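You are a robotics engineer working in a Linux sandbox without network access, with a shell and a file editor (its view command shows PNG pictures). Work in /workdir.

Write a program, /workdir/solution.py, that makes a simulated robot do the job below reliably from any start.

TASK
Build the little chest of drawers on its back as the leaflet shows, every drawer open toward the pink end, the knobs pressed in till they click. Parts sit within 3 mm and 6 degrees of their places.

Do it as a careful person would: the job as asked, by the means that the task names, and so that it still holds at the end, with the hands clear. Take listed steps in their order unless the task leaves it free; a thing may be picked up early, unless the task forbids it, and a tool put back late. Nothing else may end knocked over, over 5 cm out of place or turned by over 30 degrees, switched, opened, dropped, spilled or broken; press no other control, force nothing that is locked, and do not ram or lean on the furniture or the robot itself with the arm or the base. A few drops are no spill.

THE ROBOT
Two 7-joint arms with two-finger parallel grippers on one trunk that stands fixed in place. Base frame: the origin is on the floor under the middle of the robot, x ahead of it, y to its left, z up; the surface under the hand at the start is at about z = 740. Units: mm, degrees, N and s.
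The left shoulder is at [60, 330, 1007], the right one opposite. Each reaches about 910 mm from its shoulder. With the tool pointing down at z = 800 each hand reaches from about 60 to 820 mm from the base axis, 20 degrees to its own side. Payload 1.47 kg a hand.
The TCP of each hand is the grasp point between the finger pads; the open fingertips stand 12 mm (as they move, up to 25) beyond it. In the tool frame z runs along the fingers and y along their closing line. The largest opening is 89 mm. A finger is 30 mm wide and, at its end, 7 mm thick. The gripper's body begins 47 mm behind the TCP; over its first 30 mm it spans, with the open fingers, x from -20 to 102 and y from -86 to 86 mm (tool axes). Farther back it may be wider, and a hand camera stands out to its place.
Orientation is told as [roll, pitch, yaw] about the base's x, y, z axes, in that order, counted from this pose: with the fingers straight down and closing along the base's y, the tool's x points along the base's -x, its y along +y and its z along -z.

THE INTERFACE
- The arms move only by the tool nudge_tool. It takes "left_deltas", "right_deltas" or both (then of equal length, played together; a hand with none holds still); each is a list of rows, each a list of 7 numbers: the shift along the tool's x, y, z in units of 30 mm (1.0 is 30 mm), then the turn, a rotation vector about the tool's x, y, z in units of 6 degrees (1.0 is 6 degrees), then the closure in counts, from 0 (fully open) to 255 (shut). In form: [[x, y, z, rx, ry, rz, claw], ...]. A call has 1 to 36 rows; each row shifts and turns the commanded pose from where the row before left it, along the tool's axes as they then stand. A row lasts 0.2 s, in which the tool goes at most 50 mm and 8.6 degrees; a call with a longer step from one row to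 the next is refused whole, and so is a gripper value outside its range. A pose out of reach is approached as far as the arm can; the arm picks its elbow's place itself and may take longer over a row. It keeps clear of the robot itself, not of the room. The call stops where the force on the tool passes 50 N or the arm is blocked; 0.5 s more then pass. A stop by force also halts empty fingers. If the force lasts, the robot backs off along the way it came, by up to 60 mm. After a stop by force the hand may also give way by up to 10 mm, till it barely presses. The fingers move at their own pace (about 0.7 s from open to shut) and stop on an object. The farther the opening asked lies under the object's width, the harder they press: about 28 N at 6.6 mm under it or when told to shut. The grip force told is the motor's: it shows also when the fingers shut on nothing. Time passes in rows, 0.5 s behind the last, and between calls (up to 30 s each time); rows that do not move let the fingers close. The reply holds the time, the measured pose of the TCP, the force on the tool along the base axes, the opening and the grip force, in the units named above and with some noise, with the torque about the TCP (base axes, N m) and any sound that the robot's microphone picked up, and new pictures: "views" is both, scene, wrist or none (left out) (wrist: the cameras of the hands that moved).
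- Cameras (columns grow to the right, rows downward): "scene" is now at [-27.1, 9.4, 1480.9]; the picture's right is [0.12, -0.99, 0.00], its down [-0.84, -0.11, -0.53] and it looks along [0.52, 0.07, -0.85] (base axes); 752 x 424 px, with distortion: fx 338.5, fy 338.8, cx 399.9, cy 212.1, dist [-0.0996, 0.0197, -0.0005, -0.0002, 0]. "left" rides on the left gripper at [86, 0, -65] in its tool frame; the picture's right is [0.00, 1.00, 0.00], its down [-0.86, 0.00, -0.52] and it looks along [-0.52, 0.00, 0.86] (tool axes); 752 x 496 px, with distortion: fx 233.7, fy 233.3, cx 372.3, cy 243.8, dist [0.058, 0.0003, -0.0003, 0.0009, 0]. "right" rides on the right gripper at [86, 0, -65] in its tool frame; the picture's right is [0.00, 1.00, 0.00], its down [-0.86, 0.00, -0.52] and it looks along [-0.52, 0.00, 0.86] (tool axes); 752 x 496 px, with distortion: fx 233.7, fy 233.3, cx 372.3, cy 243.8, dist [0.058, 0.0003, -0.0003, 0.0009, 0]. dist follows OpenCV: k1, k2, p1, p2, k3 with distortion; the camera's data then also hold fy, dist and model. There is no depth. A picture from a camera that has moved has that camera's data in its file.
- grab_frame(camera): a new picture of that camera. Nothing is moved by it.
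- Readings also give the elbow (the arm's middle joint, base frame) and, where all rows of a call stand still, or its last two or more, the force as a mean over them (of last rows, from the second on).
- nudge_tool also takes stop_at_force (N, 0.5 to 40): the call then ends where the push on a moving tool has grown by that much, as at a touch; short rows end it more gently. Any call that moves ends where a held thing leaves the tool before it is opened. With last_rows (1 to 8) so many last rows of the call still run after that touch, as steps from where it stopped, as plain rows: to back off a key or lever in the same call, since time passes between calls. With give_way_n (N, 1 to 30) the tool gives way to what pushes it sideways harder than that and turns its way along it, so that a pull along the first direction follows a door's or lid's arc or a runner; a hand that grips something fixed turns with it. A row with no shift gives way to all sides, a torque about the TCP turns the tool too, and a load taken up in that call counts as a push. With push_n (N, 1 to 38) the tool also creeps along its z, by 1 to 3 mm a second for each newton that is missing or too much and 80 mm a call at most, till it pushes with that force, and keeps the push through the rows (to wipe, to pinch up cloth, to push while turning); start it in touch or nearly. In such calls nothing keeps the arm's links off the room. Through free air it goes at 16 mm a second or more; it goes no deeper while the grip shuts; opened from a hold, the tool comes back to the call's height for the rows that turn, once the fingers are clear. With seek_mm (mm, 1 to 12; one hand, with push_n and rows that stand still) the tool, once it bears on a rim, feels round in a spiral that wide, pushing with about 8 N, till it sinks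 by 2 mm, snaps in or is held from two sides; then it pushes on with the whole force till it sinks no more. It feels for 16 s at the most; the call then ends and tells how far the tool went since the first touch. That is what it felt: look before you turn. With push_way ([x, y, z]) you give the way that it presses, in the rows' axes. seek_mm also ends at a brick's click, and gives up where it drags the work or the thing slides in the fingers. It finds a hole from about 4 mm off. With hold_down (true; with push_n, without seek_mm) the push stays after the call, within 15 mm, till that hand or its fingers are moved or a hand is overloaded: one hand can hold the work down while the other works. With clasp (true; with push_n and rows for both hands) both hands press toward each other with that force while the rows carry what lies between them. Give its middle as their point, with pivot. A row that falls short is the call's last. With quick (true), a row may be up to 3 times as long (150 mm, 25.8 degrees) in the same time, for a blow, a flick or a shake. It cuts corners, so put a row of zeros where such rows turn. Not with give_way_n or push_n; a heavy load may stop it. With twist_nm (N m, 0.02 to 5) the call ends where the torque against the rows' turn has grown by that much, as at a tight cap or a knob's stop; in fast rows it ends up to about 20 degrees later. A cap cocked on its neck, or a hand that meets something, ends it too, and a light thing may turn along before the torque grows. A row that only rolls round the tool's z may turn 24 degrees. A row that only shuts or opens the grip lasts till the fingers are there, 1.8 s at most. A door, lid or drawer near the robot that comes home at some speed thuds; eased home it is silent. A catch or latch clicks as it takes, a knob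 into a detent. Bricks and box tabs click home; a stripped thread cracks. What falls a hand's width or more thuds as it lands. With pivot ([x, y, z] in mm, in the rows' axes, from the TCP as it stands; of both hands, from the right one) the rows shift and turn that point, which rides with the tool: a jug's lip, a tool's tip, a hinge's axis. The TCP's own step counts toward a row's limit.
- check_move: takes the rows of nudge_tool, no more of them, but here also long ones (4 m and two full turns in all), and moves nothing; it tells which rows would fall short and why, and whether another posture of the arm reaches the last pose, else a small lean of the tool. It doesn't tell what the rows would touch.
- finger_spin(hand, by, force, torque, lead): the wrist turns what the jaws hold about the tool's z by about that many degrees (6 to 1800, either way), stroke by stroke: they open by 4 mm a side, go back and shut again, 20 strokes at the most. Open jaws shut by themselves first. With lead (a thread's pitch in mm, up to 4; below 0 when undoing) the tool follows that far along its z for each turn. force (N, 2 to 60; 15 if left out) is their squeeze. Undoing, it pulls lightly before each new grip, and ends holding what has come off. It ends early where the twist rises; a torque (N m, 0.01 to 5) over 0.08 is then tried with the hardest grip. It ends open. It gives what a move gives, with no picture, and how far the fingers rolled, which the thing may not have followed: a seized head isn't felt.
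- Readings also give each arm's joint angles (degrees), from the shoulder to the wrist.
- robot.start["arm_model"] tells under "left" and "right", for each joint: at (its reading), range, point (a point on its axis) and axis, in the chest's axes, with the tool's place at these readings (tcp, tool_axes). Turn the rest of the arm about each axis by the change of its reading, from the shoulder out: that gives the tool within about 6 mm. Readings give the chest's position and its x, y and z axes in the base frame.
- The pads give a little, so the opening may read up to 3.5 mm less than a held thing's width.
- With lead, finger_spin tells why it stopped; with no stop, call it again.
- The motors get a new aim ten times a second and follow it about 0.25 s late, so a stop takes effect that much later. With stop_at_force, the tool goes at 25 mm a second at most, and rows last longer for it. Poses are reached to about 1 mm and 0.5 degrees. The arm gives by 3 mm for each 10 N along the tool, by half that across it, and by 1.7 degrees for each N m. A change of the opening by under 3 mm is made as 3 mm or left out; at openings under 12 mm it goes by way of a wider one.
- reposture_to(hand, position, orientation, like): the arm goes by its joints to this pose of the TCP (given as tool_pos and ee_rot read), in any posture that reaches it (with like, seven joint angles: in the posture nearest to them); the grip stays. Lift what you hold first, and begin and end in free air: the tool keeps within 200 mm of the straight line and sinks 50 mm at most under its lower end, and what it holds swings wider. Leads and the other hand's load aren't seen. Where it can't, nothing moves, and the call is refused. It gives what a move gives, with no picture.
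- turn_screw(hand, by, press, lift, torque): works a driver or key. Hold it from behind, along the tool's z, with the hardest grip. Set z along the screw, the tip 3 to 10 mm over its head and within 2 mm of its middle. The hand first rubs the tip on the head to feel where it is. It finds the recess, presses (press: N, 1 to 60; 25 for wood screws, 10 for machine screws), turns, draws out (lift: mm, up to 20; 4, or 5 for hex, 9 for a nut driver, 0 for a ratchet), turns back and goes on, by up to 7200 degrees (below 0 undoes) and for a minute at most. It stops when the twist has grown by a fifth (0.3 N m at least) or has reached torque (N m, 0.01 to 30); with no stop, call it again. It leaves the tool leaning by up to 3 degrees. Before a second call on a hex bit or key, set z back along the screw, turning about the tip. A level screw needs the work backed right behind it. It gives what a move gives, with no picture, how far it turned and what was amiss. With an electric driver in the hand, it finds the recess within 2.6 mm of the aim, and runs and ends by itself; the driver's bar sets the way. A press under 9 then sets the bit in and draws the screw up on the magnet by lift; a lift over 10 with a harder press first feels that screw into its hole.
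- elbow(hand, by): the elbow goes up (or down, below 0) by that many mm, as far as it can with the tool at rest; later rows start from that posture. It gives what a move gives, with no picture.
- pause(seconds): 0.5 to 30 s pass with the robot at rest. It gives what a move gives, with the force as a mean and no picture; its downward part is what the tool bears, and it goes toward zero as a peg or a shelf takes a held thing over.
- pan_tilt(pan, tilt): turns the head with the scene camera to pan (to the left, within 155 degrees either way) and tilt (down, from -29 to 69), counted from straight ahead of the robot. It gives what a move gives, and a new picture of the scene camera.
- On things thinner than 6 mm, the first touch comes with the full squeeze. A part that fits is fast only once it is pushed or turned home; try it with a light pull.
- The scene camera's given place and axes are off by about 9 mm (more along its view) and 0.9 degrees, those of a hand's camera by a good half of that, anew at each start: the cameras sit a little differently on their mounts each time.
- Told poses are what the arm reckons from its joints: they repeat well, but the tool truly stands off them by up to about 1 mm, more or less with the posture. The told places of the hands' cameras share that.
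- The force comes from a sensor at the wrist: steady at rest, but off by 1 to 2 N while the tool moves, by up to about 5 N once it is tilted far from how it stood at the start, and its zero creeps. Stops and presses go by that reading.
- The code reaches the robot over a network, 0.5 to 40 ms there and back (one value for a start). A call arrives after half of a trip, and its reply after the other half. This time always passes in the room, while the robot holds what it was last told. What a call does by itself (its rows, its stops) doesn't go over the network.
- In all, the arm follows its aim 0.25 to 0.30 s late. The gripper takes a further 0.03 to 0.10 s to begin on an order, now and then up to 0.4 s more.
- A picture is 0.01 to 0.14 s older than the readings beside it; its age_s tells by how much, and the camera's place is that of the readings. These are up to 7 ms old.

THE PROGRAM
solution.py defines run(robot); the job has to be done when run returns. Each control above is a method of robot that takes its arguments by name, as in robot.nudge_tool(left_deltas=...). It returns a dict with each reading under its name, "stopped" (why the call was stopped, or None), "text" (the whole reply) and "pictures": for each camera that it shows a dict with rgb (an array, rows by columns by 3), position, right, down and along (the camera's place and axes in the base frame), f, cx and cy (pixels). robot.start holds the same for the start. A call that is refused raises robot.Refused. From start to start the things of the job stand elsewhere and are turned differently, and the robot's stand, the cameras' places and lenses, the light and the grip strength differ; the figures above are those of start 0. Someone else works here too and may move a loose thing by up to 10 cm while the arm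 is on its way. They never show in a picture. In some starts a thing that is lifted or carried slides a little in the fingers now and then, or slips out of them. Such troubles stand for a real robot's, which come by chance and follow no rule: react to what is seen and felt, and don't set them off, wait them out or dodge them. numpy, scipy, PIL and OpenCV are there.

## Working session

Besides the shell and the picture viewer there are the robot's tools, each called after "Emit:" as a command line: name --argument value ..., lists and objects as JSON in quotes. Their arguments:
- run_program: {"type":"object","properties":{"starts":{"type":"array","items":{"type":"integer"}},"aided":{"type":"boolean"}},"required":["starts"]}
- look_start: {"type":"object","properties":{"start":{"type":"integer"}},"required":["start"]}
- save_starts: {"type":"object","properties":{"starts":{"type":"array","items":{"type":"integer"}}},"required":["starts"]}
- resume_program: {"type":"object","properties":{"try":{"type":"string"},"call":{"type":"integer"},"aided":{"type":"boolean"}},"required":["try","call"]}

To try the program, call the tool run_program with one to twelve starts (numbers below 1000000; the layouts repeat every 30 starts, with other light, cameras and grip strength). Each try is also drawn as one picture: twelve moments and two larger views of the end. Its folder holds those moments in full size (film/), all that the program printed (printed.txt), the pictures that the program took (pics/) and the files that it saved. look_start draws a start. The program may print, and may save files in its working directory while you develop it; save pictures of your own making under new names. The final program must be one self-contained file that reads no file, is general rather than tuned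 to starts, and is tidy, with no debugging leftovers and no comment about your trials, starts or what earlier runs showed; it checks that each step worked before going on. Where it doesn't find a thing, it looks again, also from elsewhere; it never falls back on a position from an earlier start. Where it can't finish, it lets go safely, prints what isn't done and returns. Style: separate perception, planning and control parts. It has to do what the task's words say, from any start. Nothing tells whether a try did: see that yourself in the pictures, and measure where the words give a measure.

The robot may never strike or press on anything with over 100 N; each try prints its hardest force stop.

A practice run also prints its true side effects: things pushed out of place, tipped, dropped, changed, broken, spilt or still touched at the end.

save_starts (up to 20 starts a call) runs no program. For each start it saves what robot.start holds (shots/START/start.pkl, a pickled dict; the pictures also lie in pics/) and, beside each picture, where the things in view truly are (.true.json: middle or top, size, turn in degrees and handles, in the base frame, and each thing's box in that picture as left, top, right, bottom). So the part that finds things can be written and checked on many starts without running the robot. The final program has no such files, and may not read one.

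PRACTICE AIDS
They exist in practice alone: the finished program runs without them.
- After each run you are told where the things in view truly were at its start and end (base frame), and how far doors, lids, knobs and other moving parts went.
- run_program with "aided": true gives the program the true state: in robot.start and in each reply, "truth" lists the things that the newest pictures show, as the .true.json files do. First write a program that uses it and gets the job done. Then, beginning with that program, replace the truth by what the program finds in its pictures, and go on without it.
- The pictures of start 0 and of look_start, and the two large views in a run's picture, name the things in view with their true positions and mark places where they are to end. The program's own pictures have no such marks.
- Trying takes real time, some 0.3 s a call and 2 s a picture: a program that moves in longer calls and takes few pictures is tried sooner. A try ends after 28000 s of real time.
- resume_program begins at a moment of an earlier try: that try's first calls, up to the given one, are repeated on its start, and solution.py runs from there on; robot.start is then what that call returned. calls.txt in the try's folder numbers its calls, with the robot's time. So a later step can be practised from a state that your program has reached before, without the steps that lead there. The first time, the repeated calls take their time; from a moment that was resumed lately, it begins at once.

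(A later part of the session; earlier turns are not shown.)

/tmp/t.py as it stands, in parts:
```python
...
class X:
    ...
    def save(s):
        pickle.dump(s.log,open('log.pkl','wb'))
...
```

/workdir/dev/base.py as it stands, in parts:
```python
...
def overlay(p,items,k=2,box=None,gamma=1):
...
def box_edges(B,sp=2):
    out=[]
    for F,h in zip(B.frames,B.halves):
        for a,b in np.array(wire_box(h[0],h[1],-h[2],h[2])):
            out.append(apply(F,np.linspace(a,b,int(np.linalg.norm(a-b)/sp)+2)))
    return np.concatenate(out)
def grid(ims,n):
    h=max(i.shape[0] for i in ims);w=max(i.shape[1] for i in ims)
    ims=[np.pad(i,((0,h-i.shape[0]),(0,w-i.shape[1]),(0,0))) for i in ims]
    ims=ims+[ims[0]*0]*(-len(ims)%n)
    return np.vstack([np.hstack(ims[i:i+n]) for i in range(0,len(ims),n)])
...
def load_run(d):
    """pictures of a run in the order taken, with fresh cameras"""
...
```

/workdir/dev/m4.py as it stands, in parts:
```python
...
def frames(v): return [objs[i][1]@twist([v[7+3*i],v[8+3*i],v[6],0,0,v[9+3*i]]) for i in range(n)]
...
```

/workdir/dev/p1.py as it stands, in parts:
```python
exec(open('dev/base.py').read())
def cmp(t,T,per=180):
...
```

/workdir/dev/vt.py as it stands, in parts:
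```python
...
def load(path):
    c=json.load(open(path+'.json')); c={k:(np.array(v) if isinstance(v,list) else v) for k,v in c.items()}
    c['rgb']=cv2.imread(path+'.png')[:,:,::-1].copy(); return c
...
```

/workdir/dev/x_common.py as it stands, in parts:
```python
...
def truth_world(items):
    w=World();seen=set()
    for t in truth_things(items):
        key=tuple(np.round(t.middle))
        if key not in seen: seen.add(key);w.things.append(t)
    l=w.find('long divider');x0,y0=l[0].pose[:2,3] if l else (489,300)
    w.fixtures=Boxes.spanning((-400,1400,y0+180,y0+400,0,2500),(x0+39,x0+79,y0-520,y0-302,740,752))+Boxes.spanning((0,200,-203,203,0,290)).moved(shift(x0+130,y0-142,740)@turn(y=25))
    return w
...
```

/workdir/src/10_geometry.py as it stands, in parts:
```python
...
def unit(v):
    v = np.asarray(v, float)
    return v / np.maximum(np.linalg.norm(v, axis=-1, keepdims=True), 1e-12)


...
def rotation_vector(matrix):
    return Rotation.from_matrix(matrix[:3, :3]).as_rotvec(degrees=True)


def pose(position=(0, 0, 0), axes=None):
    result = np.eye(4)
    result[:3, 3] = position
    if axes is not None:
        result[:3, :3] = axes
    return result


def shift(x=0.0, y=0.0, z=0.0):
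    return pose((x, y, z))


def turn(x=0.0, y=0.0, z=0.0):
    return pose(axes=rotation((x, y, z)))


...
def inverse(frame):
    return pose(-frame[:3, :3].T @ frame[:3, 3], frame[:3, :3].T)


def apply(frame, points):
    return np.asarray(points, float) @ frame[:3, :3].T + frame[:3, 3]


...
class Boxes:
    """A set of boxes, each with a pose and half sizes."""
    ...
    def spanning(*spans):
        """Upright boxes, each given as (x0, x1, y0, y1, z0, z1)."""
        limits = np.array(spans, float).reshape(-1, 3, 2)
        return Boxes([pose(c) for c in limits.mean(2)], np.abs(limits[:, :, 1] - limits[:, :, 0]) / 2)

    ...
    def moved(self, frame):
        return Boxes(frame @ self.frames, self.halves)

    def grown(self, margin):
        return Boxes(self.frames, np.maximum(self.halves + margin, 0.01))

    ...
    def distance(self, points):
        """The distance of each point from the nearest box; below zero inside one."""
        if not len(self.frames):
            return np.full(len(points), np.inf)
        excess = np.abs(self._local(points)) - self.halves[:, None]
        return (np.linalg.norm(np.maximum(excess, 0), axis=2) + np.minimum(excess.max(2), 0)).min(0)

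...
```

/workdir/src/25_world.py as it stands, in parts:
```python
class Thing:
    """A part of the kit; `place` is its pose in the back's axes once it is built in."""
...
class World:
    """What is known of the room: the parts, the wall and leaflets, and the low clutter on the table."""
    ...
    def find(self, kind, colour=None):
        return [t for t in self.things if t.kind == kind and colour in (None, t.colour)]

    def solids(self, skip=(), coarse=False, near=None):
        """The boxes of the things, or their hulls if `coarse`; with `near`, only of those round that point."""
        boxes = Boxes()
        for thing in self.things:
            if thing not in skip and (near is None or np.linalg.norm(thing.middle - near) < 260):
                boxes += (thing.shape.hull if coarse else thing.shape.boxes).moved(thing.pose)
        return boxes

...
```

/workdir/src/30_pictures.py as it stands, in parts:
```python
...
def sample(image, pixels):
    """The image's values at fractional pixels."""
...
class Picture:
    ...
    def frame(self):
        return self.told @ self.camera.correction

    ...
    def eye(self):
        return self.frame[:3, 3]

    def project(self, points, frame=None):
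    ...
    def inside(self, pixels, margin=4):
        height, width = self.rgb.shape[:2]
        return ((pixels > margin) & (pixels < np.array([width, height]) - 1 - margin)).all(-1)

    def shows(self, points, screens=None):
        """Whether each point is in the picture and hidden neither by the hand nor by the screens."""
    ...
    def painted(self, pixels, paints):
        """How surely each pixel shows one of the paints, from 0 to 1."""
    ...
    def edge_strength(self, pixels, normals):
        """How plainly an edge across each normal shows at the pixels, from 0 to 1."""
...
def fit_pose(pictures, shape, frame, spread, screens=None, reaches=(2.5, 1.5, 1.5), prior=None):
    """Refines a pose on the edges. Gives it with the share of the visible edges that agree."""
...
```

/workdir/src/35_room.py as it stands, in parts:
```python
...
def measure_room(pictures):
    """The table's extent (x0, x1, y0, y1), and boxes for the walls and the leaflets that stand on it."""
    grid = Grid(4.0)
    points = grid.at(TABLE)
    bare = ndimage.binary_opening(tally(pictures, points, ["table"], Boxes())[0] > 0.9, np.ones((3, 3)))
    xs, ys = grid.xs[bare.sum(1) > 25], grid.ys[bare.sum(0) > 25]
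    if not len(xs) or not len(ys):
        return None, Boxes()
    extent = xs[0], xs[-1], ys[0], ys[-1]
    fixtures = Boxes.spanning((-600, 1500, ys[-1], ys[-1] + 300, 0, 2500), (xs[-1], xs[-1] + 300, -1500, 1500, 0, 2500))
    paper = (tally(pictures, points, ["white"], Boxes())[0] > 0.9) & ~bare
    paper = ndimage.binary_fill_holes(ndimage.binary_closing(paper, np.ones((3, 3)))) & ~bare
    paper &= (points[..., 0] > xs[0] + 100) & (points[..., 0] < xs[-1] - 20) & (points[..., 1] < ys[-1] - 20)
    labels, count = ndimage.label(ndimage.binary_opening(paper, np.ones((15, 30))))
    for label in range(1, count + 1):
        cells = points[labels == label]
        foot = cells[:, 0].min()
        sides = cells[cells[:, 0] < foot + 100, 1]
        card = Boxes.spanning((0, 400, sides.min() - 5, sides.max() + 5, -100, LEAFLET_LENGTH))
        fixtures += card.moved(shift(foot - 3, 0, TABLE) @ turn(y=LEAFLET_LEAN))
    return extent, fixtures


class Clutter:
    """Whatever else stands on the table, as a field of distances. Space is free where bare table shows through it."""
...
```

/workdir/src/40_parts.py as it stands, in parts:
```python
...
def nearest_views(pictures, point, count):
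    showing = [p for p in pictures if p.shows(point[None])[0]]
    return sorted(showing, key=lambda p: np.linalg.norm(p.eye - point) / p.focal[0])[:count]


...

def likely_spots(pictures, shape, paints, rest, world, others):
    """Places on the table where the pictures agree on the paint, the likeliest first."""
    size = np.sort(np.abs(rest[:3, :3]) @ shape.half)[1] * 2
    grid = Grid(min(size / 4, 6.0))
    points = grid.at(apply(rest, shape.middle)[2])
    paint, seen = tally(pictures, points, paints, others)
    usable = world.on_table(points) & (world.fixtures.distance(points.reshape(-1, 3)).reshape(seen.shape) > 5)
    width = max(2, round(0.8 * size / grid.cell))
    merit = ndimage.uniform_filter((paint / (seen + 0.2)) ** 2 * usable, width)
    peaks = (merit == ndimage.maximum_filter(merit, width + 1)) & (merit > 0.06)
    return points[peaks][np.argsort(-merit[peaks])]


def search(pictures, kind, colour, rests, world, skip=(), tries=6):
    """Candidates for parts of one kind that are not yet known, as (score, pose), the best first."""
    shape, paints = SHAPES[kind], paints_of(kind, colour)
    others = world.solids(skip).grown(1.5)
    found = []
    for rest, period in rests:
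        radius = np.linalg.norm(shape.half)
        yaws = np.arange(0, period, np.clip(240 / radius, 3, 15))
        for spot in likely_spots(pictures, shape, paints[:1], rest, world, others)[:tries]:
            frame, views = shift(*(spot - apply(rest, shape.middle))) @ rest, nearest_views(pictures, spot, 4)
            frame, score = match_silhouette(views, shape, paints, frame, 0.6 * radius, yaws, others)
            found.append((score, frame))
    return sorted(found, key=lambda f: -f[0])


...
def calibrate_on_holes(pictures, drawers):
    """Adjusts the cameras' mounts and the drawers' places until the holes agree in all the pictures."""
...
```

```bash
cd /workdir && python3 - <<'E'
s=open('src/40_parts.py').read()
old=s[s.index('    width = max(2'):s.index('def search(')]
new='''    width, share = max(2, round(0.8 * size / grid.cell)), (paint / (seen + 0.2)) ** 2
    merit = (ndimage.uniform_filter(share, width) - 0.9 * ndimage.uniform_filter(share, 3 * width)) * usable
    spots = []
    while merit.max() > 0.04 and len(spots) < count:
        spots.append(points.reshape(-1, 3)[merit.argmax()])
        merit[np.linalg.norm(points - spots[-1], axis=2) < 0.9 * size] = 0
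    return spots


'''
s=s.replace(old,new).replace('def likely_spots(pictures, shape, paints, rest, world, others):','def likely_spots(pictures, shape, paints, rest, world, others, count):').replace('rest, world, others)[:tries]:','rest, world, others, tries):')
open('src/40_parts.py','w').write(s)
s=open('src/35_room.py').read()
s=s.replace('foot + 100, 1]','foot + 40, 1]')
open('src/35_room.py','w').write(s)
E
cat > dev/p2.py <<'E'
exec(open('dev/base.py').read())
rows=[]
for d in sorted(glob.glob('runs/008*')):
    P,cams,tr=load_run(d);T=truth_world(tr);ds=T.find('drawer')
    n=calibrate_on_holes(P[1:],ds);print(d,n,[np.r_[c.correction[:3,3],rotation_vector(c.correction)] for c in list(cams.values())[1:]])
    out=[]
    for t in T.things:
        if t.kind=='knob': continue
        o=T.solids([t]);V=nearest_views(P[1:],t.middle,6);sp=[2,2,.01,0,0,2] if 'div' not in t.kind else [2,2,.01,3,0,2]
        F,q=fit_pose(V,t.shape,t.pose,sp,o);D=inverse(t.pose)@F;out.append(f"{str(t)[:6]} {D[:2,3]} {q:.2f}");t.pose=F
    print(*out)
    pickle.dump(({k:c.correction for k,c in cams.items()},[(t.kind,t.colour,t.pose) for t in T.things]),open(d+'/cal.pkl','wb'))
    r=[]
    for t in ds:
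        for s in (-1,1):
            G=np.stack([*np.meshgrid(np.arange(-29,29.1,.7),np.arange(62,-2,-.7))],-1);G=np.stack([G[...,0],np.full(G.shape[:2],19.*s),G[...,1]],-1);Q=apply(t.pose,G)
            nrm=t.pose[:3,1]*s;c=Q.mean((0,1))
            sc=[(unit(p.eye-c)@nrm)/np.linalg.norm(p.eye-c)*p.shows(Q[::10,::10].reshape(-1,3),T.solids([t])).mean()**2 for p in P[1:]]
            p=P[1+int(np.argmax(sc))];r.append(np.clip(255*(sample(p.smooth,p.project(Q))/255)**.7,0,255).astype(np.uint8))
    rows+=r
vt.save('v/a.png',cv2.resize(grid(rows,12),None,fx=1.5,fy=1.5))
E
python3 dev/p2.py
```

```text
runs/008_start12 43 [array([-1.46,  2.81, -3.61, -0.2 ,  0.05,  0.1 ]), array([ 3.16,  3.58,  7.15, -0.2 ,  0.53,  0.34])]
back [-0.55  1.12] 0.88 sleeve [0.17 1.32] 0.73 long d [-0.06 -0.07] 0.76 cross  [-0.09 -0.65] 0.57 cross  [-0.03 -1.5 ] 0.57 pink d [-0.07  0.09] 0.89 pink d [ 0.12 -0.11] 0.80 white  [0.02 0.24] 0.85 white  [-0.03  0.02] 0.87 teal d [-0.04  0.03] 0.89 teal d [0.14 0.36] 0.83
runs/008_start17 43 [array([-0.06, -0.71,  0.97,  0.16,  0.18,  0.41]), array([ 1.4 , -1.09, -5.58,  0.11,  0.43,  0.07])]
back [ 0.14 -0.15] 0.87 sleeve [-0.28  0.62] 0.75 long d [0.28 0.63] 0.72 cross  [ 0.14 -0.21] 0.75 cross  [ 0.1  -2.45] 0.87 pink d [-0.12  0.11] 0.93 pink d [ 0.14 -0.17] 0.81 white  [-0.04 -0.11] 0.78 white  [ 0.06 -0.19] 0.89 teal d [ 0.06 -0.23] 0.82 teal d [0.26 0.08] 0.92
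runs/008_start2 39 [array([  0.58,  -3.53, -10.89,  -0.53,  -0.42,   0.11]), array([ 0.96, -3.59, -1.57, -0.52,  0.24,  0.06])]
back [ 0.42 -0.04] 0.82 sleeve [-0.56  0.16] 0.62 long d [-0.05  1.67] 0.61 cross  [-0.04  0.23] 0.58 cross  [-0.1   0.15] 0.62 pink d [ 0.17 -0.03] 0.87 pink d [-0.05  0.23] 0.64 white  [-0.08  0.04] 0.81 white  [0.06 0.05] 0.83 teal d [ 0.18 -0.4 ] 0.85 teal d [-0.03 -0.09] 0.85
runs/008_start22 40 [array([ 4.42, -2.73, -5.69, -0.26,  0.41,  0.17]), array([-2.11,  1.8 ,  8.23, -0.19, -0.45,  0.34])]
back [0.31 0.2 ] 0.86 sleeve [-0.17 -0.69] 0.74 long d [-0.4   0.89] 0.70 cross  [ 0.09 -0.57] 0.70 cross  [ 0.09 -0.2 ] 0.68 pink d [0.03 0.18] 0.74 pink d [ 0.11 -0.01] 0.79 white  [-0.05  0.13] 0.83 white  [-0.02 -0.02] 0.78 teal d [-0.48  0.48] 0.93 teal d [ 0.04 -0.31] 0.77
runs/008_start27 43 [array([ 1.7 ,  0.08,  5.16,  0.33,  0.02, -0.11]), array([-0.49, -0.31,  2.6 , -0.3 ,  0.01,  0.15])]
back [-0.1   0.18] 0.92 sleeve [0.06 0.72] 0.77 long d [0.05 1.13] 0.79 cross  [0.21 0.44] 0.71 cross  [ 0.31 -0.9 ] 0.62 pink d [0.11 0.24] 0.94 pink d [ 0.05 -0.07] 0.89 white  [0.06 0.1 ] 0.95 white  [0.06 0.04] 0.88 teal d [-0.12  0.09] 0.90 teal d [-0.19  0.12] 0.86
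runs/008_start7 43 [array([ 4.98, -2.02,  2.49,  0.15, -0.18,  0.  ]), array([ 4.52, -4.85, -1.96,  0.13, -0.36,  0.29])]
back [-0.42  0.21] 0.83 sleeve [-0.08  0.52] 0.71 long d [0.21 1.24] 0.76 cross  [ 0.23 -0.11] 0.70 cross  [0.32 0.01] 0.70 pink d [-0.11  0.09] 0.81 pink d [ 0.08 -0.  ] 0.81 white  [-0.09  0.19] 0.85 white  [0.08 0.21] 0.85 teal d [-0.01  0.4 ] 0.93 teal d [0.06 0.04] 0.73
```

View /workdir/v/a.png

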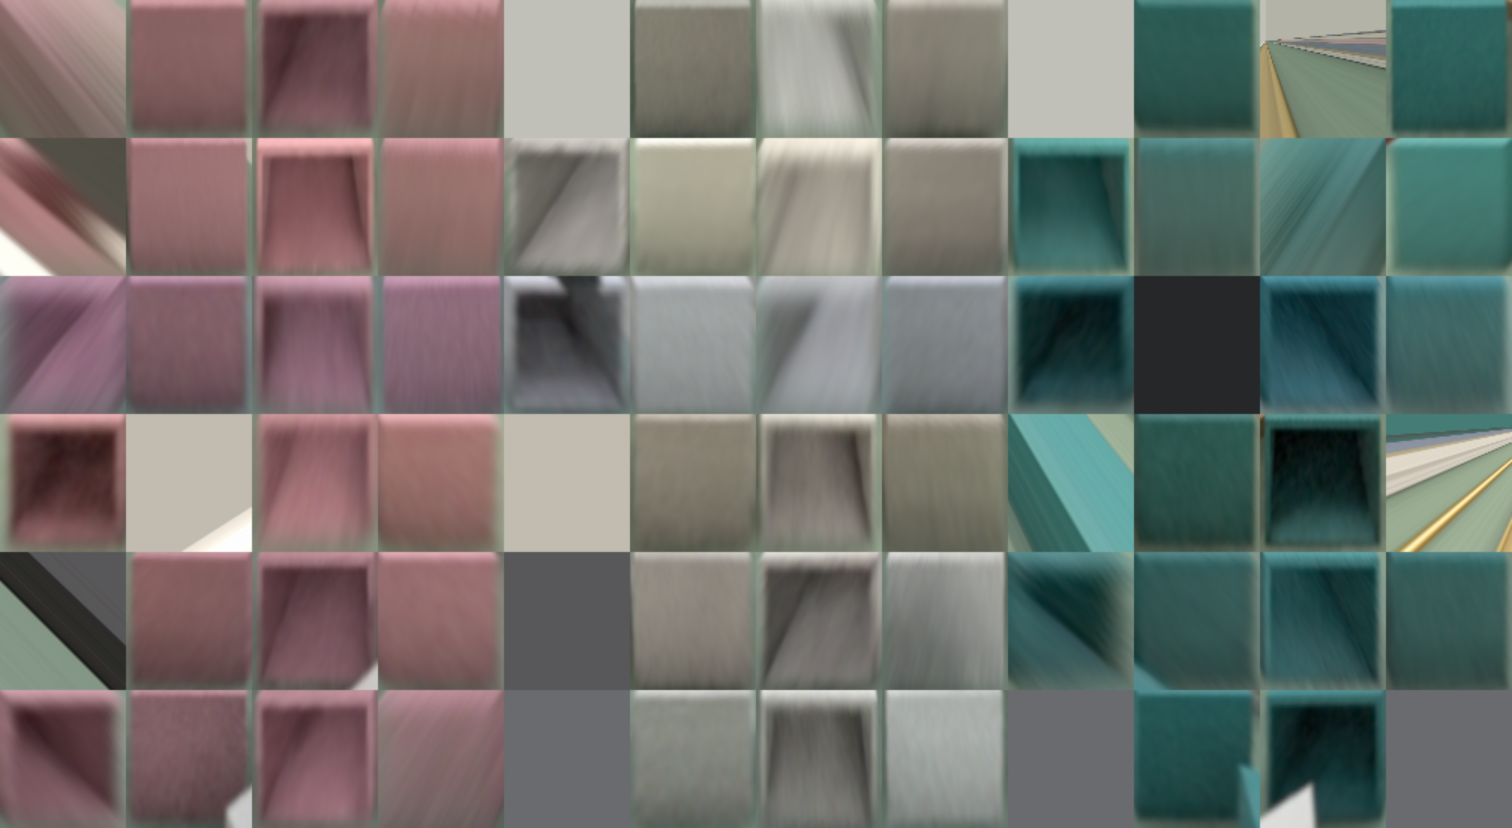

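```bash
cd /workdir && cat >> dev/base.py <<'E'
def load_cal(d):
    P,cams,tr=load_run(d);c,th=pickle.load(open(d+'/cal.pkl','rb'))
    for k in c: cams[k].correction=c[k]
    w=World();w.things=[Thing(k,F,col) for k,col,F in th];return P,cams,w
E
cat > dev/p3.py <<'E'
exec(open('dev/base.py').read())
R=[];ims=[]
for d in sorted(glob.glob('runs/008*')):
    P,cams,T=load_cal(d)
    for t in T.find('drawer'):
        for s in (-1,1):
            G=np.stack([*np.meshgrid(np.arange(-22,22.1,2),np.arange(8,52.1,2))],-1);G=np.stack([G[...,0],np.full(G.shape[:2],19.*s),G[...,1]],-1);Q=apply(t.pose,G)
            nrm=t.pose[:3,1]*s;c=Q.mean((0,1))
            for p in P[1:]:
                face=(unit(p.eye-c)@nrm)*233/np.linalg.norm(p.eye-c)
                if face>.12 and p.shows(Q.reshape(-1,3),T.solids([t],True).grown(2)).all():
                    g=cv2.blur(np.log(sample(p.smooth,p.project(Q)).sum(2)+6),(3,3))
                    A=np.c_[np.ones(g.size),G[...,0].ravel(),G[...,2].ravel()];co=np.linalg.lstsq(A,g.ravel(),rcond=None)[0]
                    R.append((s,face,(g.ravel()-A@co).std(),g.std(1).mean(),co[2]*44))
    kn=T.find('knob');T.things=[t for t in T.things if t.kind!='knob']
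    T.extent,T.fixtures=measure_room(P[1:]);t0=time.time();out=[]
    for i in range(7):
        f=search(P[1:],'knob',None,RESTS['knob'][:1],T,tries=2)
        if not f: break
        t=Thing('knob',f[0][1]);T.things.append(t);c=min(kn,key=lambda u:np.linalg.norm(u.middle-t.middle))
        out.append(f"{(t.middle-c.middle)[:2].round(1)} {math.degrees(math.acos(min(1,t.pose[:3,2]@c.pose[:3,2]))):.0f} {f[0][0]:.2f}")
    print(d,*out,round(time.time()-t0,1));t0=time.time()
    T.things=[t for t in T.things if t.kind!='knob']+T.find('knob')[:6]
    C=Clutter(P[1:],T);print(time.time()-t0)
    H=(C.field<0).sum(2)*3;im=cv2.applyColorMap(np.uint8(np.clip(H*5,0,255)),cv2.COLORMAP_VIRIDIS)[:,:,::-1].copy()
    pts=C.grid.at(745).reshape(-1,3);im[(T.fixtures.distance(pts)<0).reshape(H.shape)]=(90,90,90);im[(T.solids(coarse=True).distance(pts+(0,0,3))<0).reshape(H.shape)]=(255,80,80)
    ims.append(cv2.resize(im[::-1,::-1],None,fx=1.4,fy=1.4,interpolation=cv2.INTER_NEAREST))
R=np.array(R)
for s in (-1,1):
    for lo,hi in ((.12,.25),(.25,.4),(.4,9)):
        r=R[(R[:,0]==s)&(R[:,1]>lo)&(R[:,1]<hi)];print(s,lo,len(r),*[np.percentile(r[:,k]*100,[0,5,50,95,100]).round(1) for k in (2,3,4)])
P,cams,T=load_cal('runs/008_start22');T.extent,T.fixtures=measure_room(P[1:])
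x0,y0=589,400;card=Boxes.spanning((0,1,y0-348,y0+58,0,285)).moved(shift(x0+130,0,740)@turn(y=20))
ims2=[cv2.resize(overlay(p,[box_edges(card,4)],1),(617,407)) for p in (P[5],P[10],P[1])]
vt.save('v/a.png',grid(ims+ims2,3))
E
python3 dev/p3.py
```

```text
runs/008_start12 [-1.3  0. ] 2 0.64 [-2.7  1. ] 4 0.62 [  19.3 -105.2] 146 0.45 [-1.9 -0. ] 4 0.50 [-1.   0.5] 3 0.44 [-1.5  0.6] 4 0.42 [-32.9 133.9] 11 -0.01 2.3
0.6627113819122314
runs/008_start17 [0.5 0.3] 6 0.62 [0.1 0.2] 8 0.52 [-0.7  0.9] 2 0.51 [0.2 0.5] 0 0.47 [0.4 0.5] 4 0.55 [ 52.8 -28.7] 142 0.30 [-37. 117.] 148 0.10 2.2
0.574739933013916
runs/008_start2 [ 0.7 -0.3] 0 0.43 [ 0.7 -0.3] 10 0.37 [-0.2 -0.6] 100 0.48 [ 0.8 -1.4] 0 0.34 [ 2.  -1.7] 2 0.35 [-71.5  10.9] 135 0.31 [-27.5 380.7] 65 -0.02 2.3
0.5907080173492432
runs/008_start22 [0.5 0.5] 10 0.47 [-1.6 -0.2] 6 0.43 [ 0.7 -0.3] 3 0.48 [0.7 0.2] 3 0.38 [-1.2  0.5] 3 0.28 [-44.6  54.3] 42 0.23 [-9.9 90.9] 117 0.20 2.3
0.6548011302947998
runs/008_start27 [1.7 1. ] 1 0.53 [ 0.  -0.1] 4 0.68 [ 1.2 -0.3] 7 0.54 [-0.9 -0.2] 4 0.55 [ 1.2 -0.1] 3 0.49 [61.7 24.6] 176 0.45 [-71.7 189.8] 149 0.04 2.3
0.5916833877563477
runs/008_start7 [ 0.2 -1. ] 2 0.56 [1.7 0.3] 5 0.57 [ 0.2 -0.2] 6 0.56 [-16.  -45.8] 12 0.56 [ 0.9 -0.3] 3 0.54 [-0.3  0.6] 5 0.49 [ 22.6 181.4] 138 -0.01 2.4
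0.614264726638794
-1 0.12 22 [ 8.3  8.6 14.6 26.7 33.4] [ 6.9  7.8 17.7 28.8 30.4] [-151.1 -116.7  -34.7   -4.    10.2]
-1 0.25 24 [ 8.3  8.6 13.7 25.5 33.4] [ 8.3  8.8 16.2 22.7 25. ] [-153.5 -141.2  -62.7  -44.7  -42.1]
-1 0.4 8 [10.6 10.7 14.8 30.2 31.6] [10.9 11.6 16.  23.5 23.6] [-210.4 -204.3  -98.6  -51.3  -48. ]
1 0.12 38 [1.5 1.7 2.6 3.7 4.4] [ 1.   1.3  2.1  3.5 12.1] [16.3 17.7 26.3 35.9 38.5]
1 0.25 36 [1.6 1.8 3.1 4.3 4.8] [0.6 1.  1.8 5.6 7.7] [20.4 21.2 28.6 40.  43.9]
1 0.4 16 [1.5 1.9 2.8 3.7 4.2] [0.6 0.7 1.7 3.4 5.9] [20.8 23.2 27.9 35.  42. ]
```

View /workdir/v/a.png

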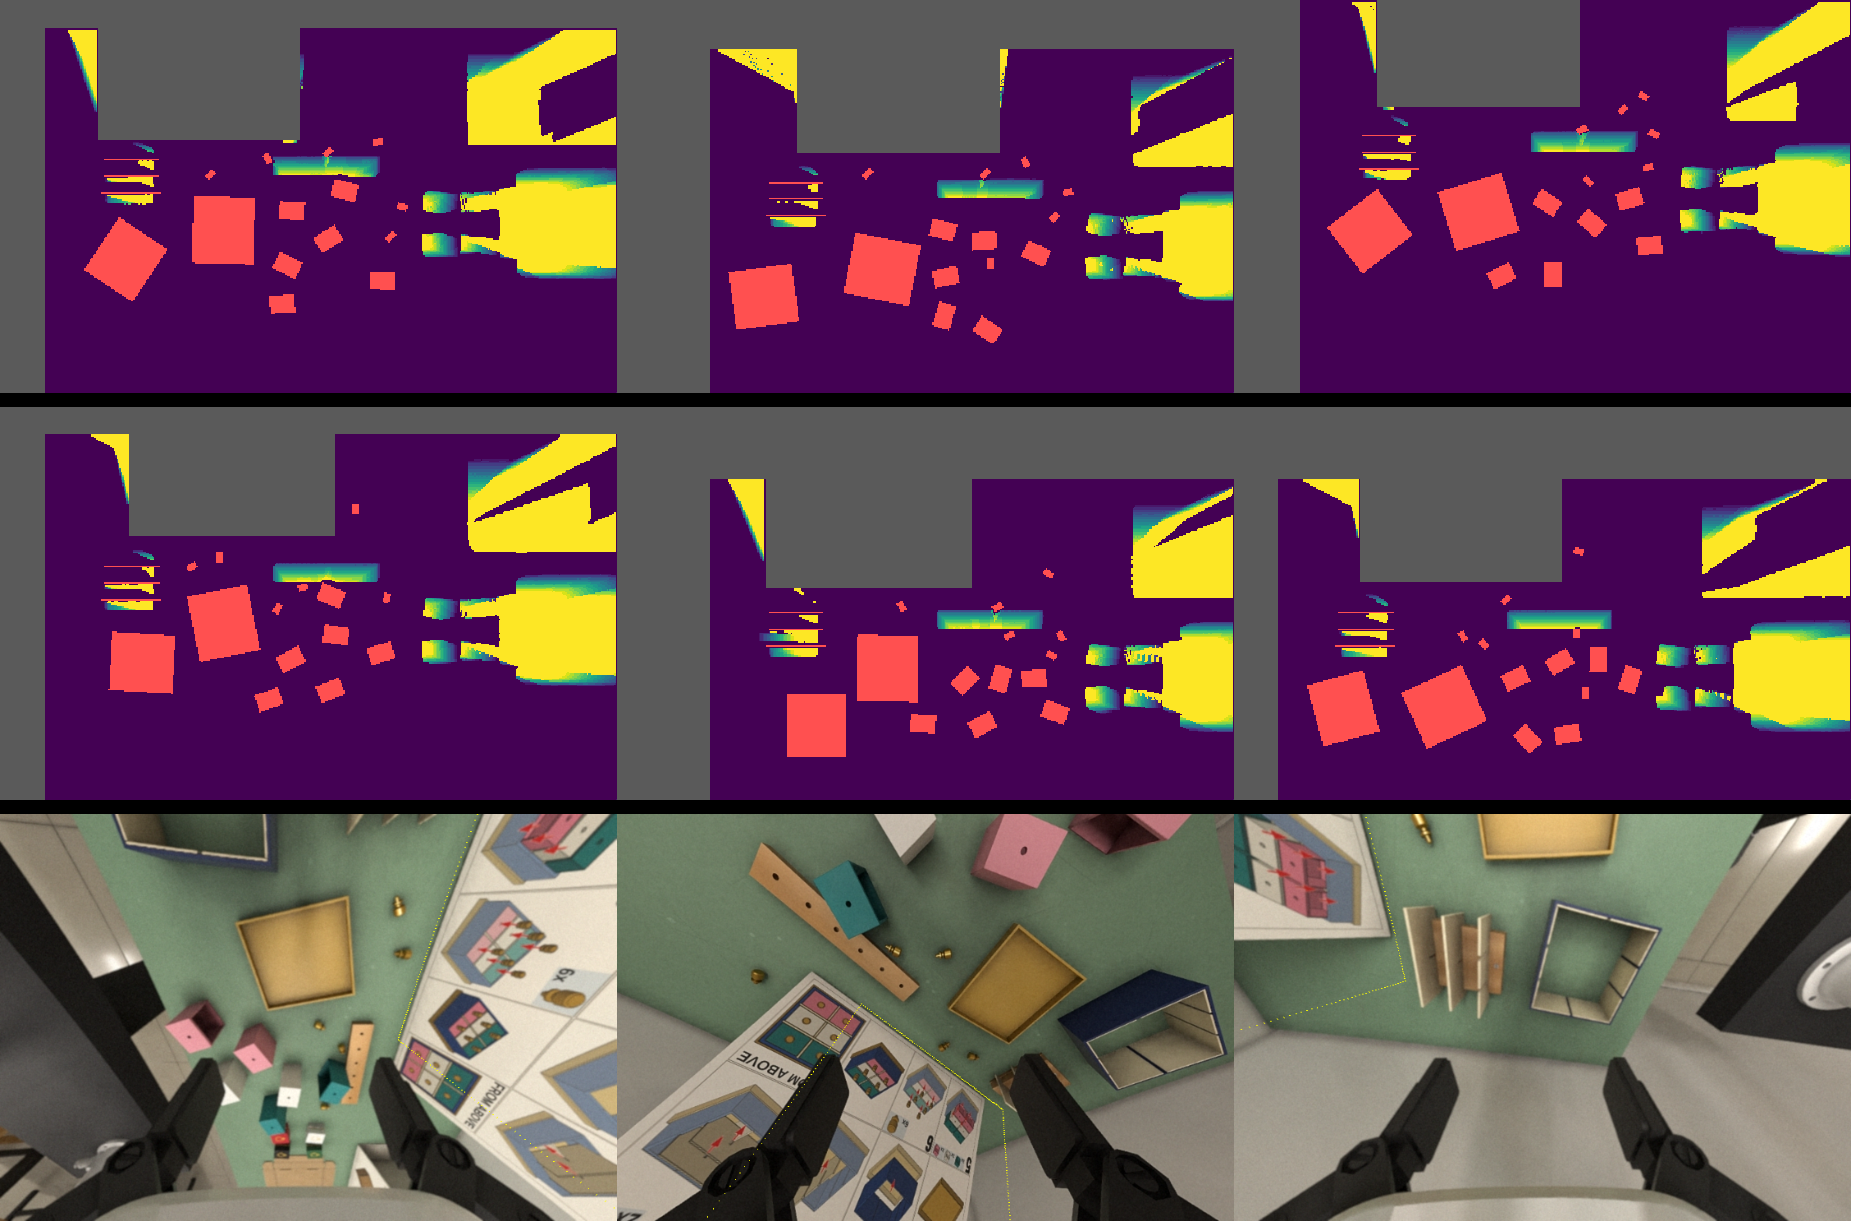

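```bash
cd /workdir && cat > dev/p4.py <<'E'
exec(open('dev/base.py').read())
from scipy.optimize import minimize
for s in (22,27,12):
    P,cams,T=load_cal(f'runs/008_start{s}');T.extent,T.fixtures=measure_room(P[1:])
    F=T.fixtures.frames[-1]@shift(-200,0,-95);h=T.fixtures.halves[-1];foot=F[0,3]+3
    def pts(v):
        M=shift(v[0],0,740)@turn(y=v[3]);z=np.arange(5,260,5.)
        A=apply(M,np.r_[np.c_[0*z,0*z+v[1],z],np.c_[0*z,0*z+v[2],z]]);y=np.arange(v[1]+5,v[2]-5,8);B=np.c_[0*y+v[0],y,0*y+740]
        return np.r_[A,B],np.r_[np.tile(M[:3,2],(len(A),1)),np.tile((0,1,0),(len(B),1))]
    def sc(v):
        Q,t=pts(v);s=0
        for p in P[1:]:
            uv=p.project(Q);n=unit(p.project(Q+t)-uv)[:,::-1]*(1,-1);ok=p.inside(uv)&((Q-p.eye)@p.frame[:3,2]>10)
            a=p.painted(uv+2*n,['table']);b=p.painted(uv-2*n,['table']);s+=(np.abs(a-b)*p.edge_strength(uv,n)*ok).sum()
        return s
    best=max(((sc((foot+dx,F[1,3]-h[1]+5+dy,F[1,3]-h[1]+5+dy+420,l)),dx,dy,l) for dx in (-2,0,2,4) for dy in range(-4,12,2) for l in range(8,34,2)))
    v=np.array([foot+best[1],F[1,3]-h[1]+5+best[2],F[1,3]-h[1]+425+best[2],best[3]],float)
    v[2]=max((sc((v[0],v[1],y,v[3])),y) for y in np.arange(v[2]-40,v[2]+20,1))[1]
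    r=minimize(lambda u:-sc(u),v,method='Nelder-Mead',options=dict(initial_simplex=v+np.r_[np.zeros((1,4)),np.eye(4)*1.5]));print(s,foot,F[1,3]-h[1],F[1,3]+h[1],r.x,r.fun)
# knob close-up
c=vt.load('runs/007_start1/pics/077_right');vt.save('v/a.png',cv2.resize(c['rgb'][170:250,400:510],None,fx=9,fy=9,interpolation=cv2.INTER_CUBIC))
E
python3 dev/p4.py
```

```text
22 728.0 -37.0 405.0 [724.76 -31.04 391.73  27.16] -316.0216173962578
27 616.0 -77.0 365.0 [616.73 -76.99 345.89  22.82] -96.7977903912477
12 704.0 39.0 473.0 [700.28  39.49 431.34  25.53] -99.5105585020137
```

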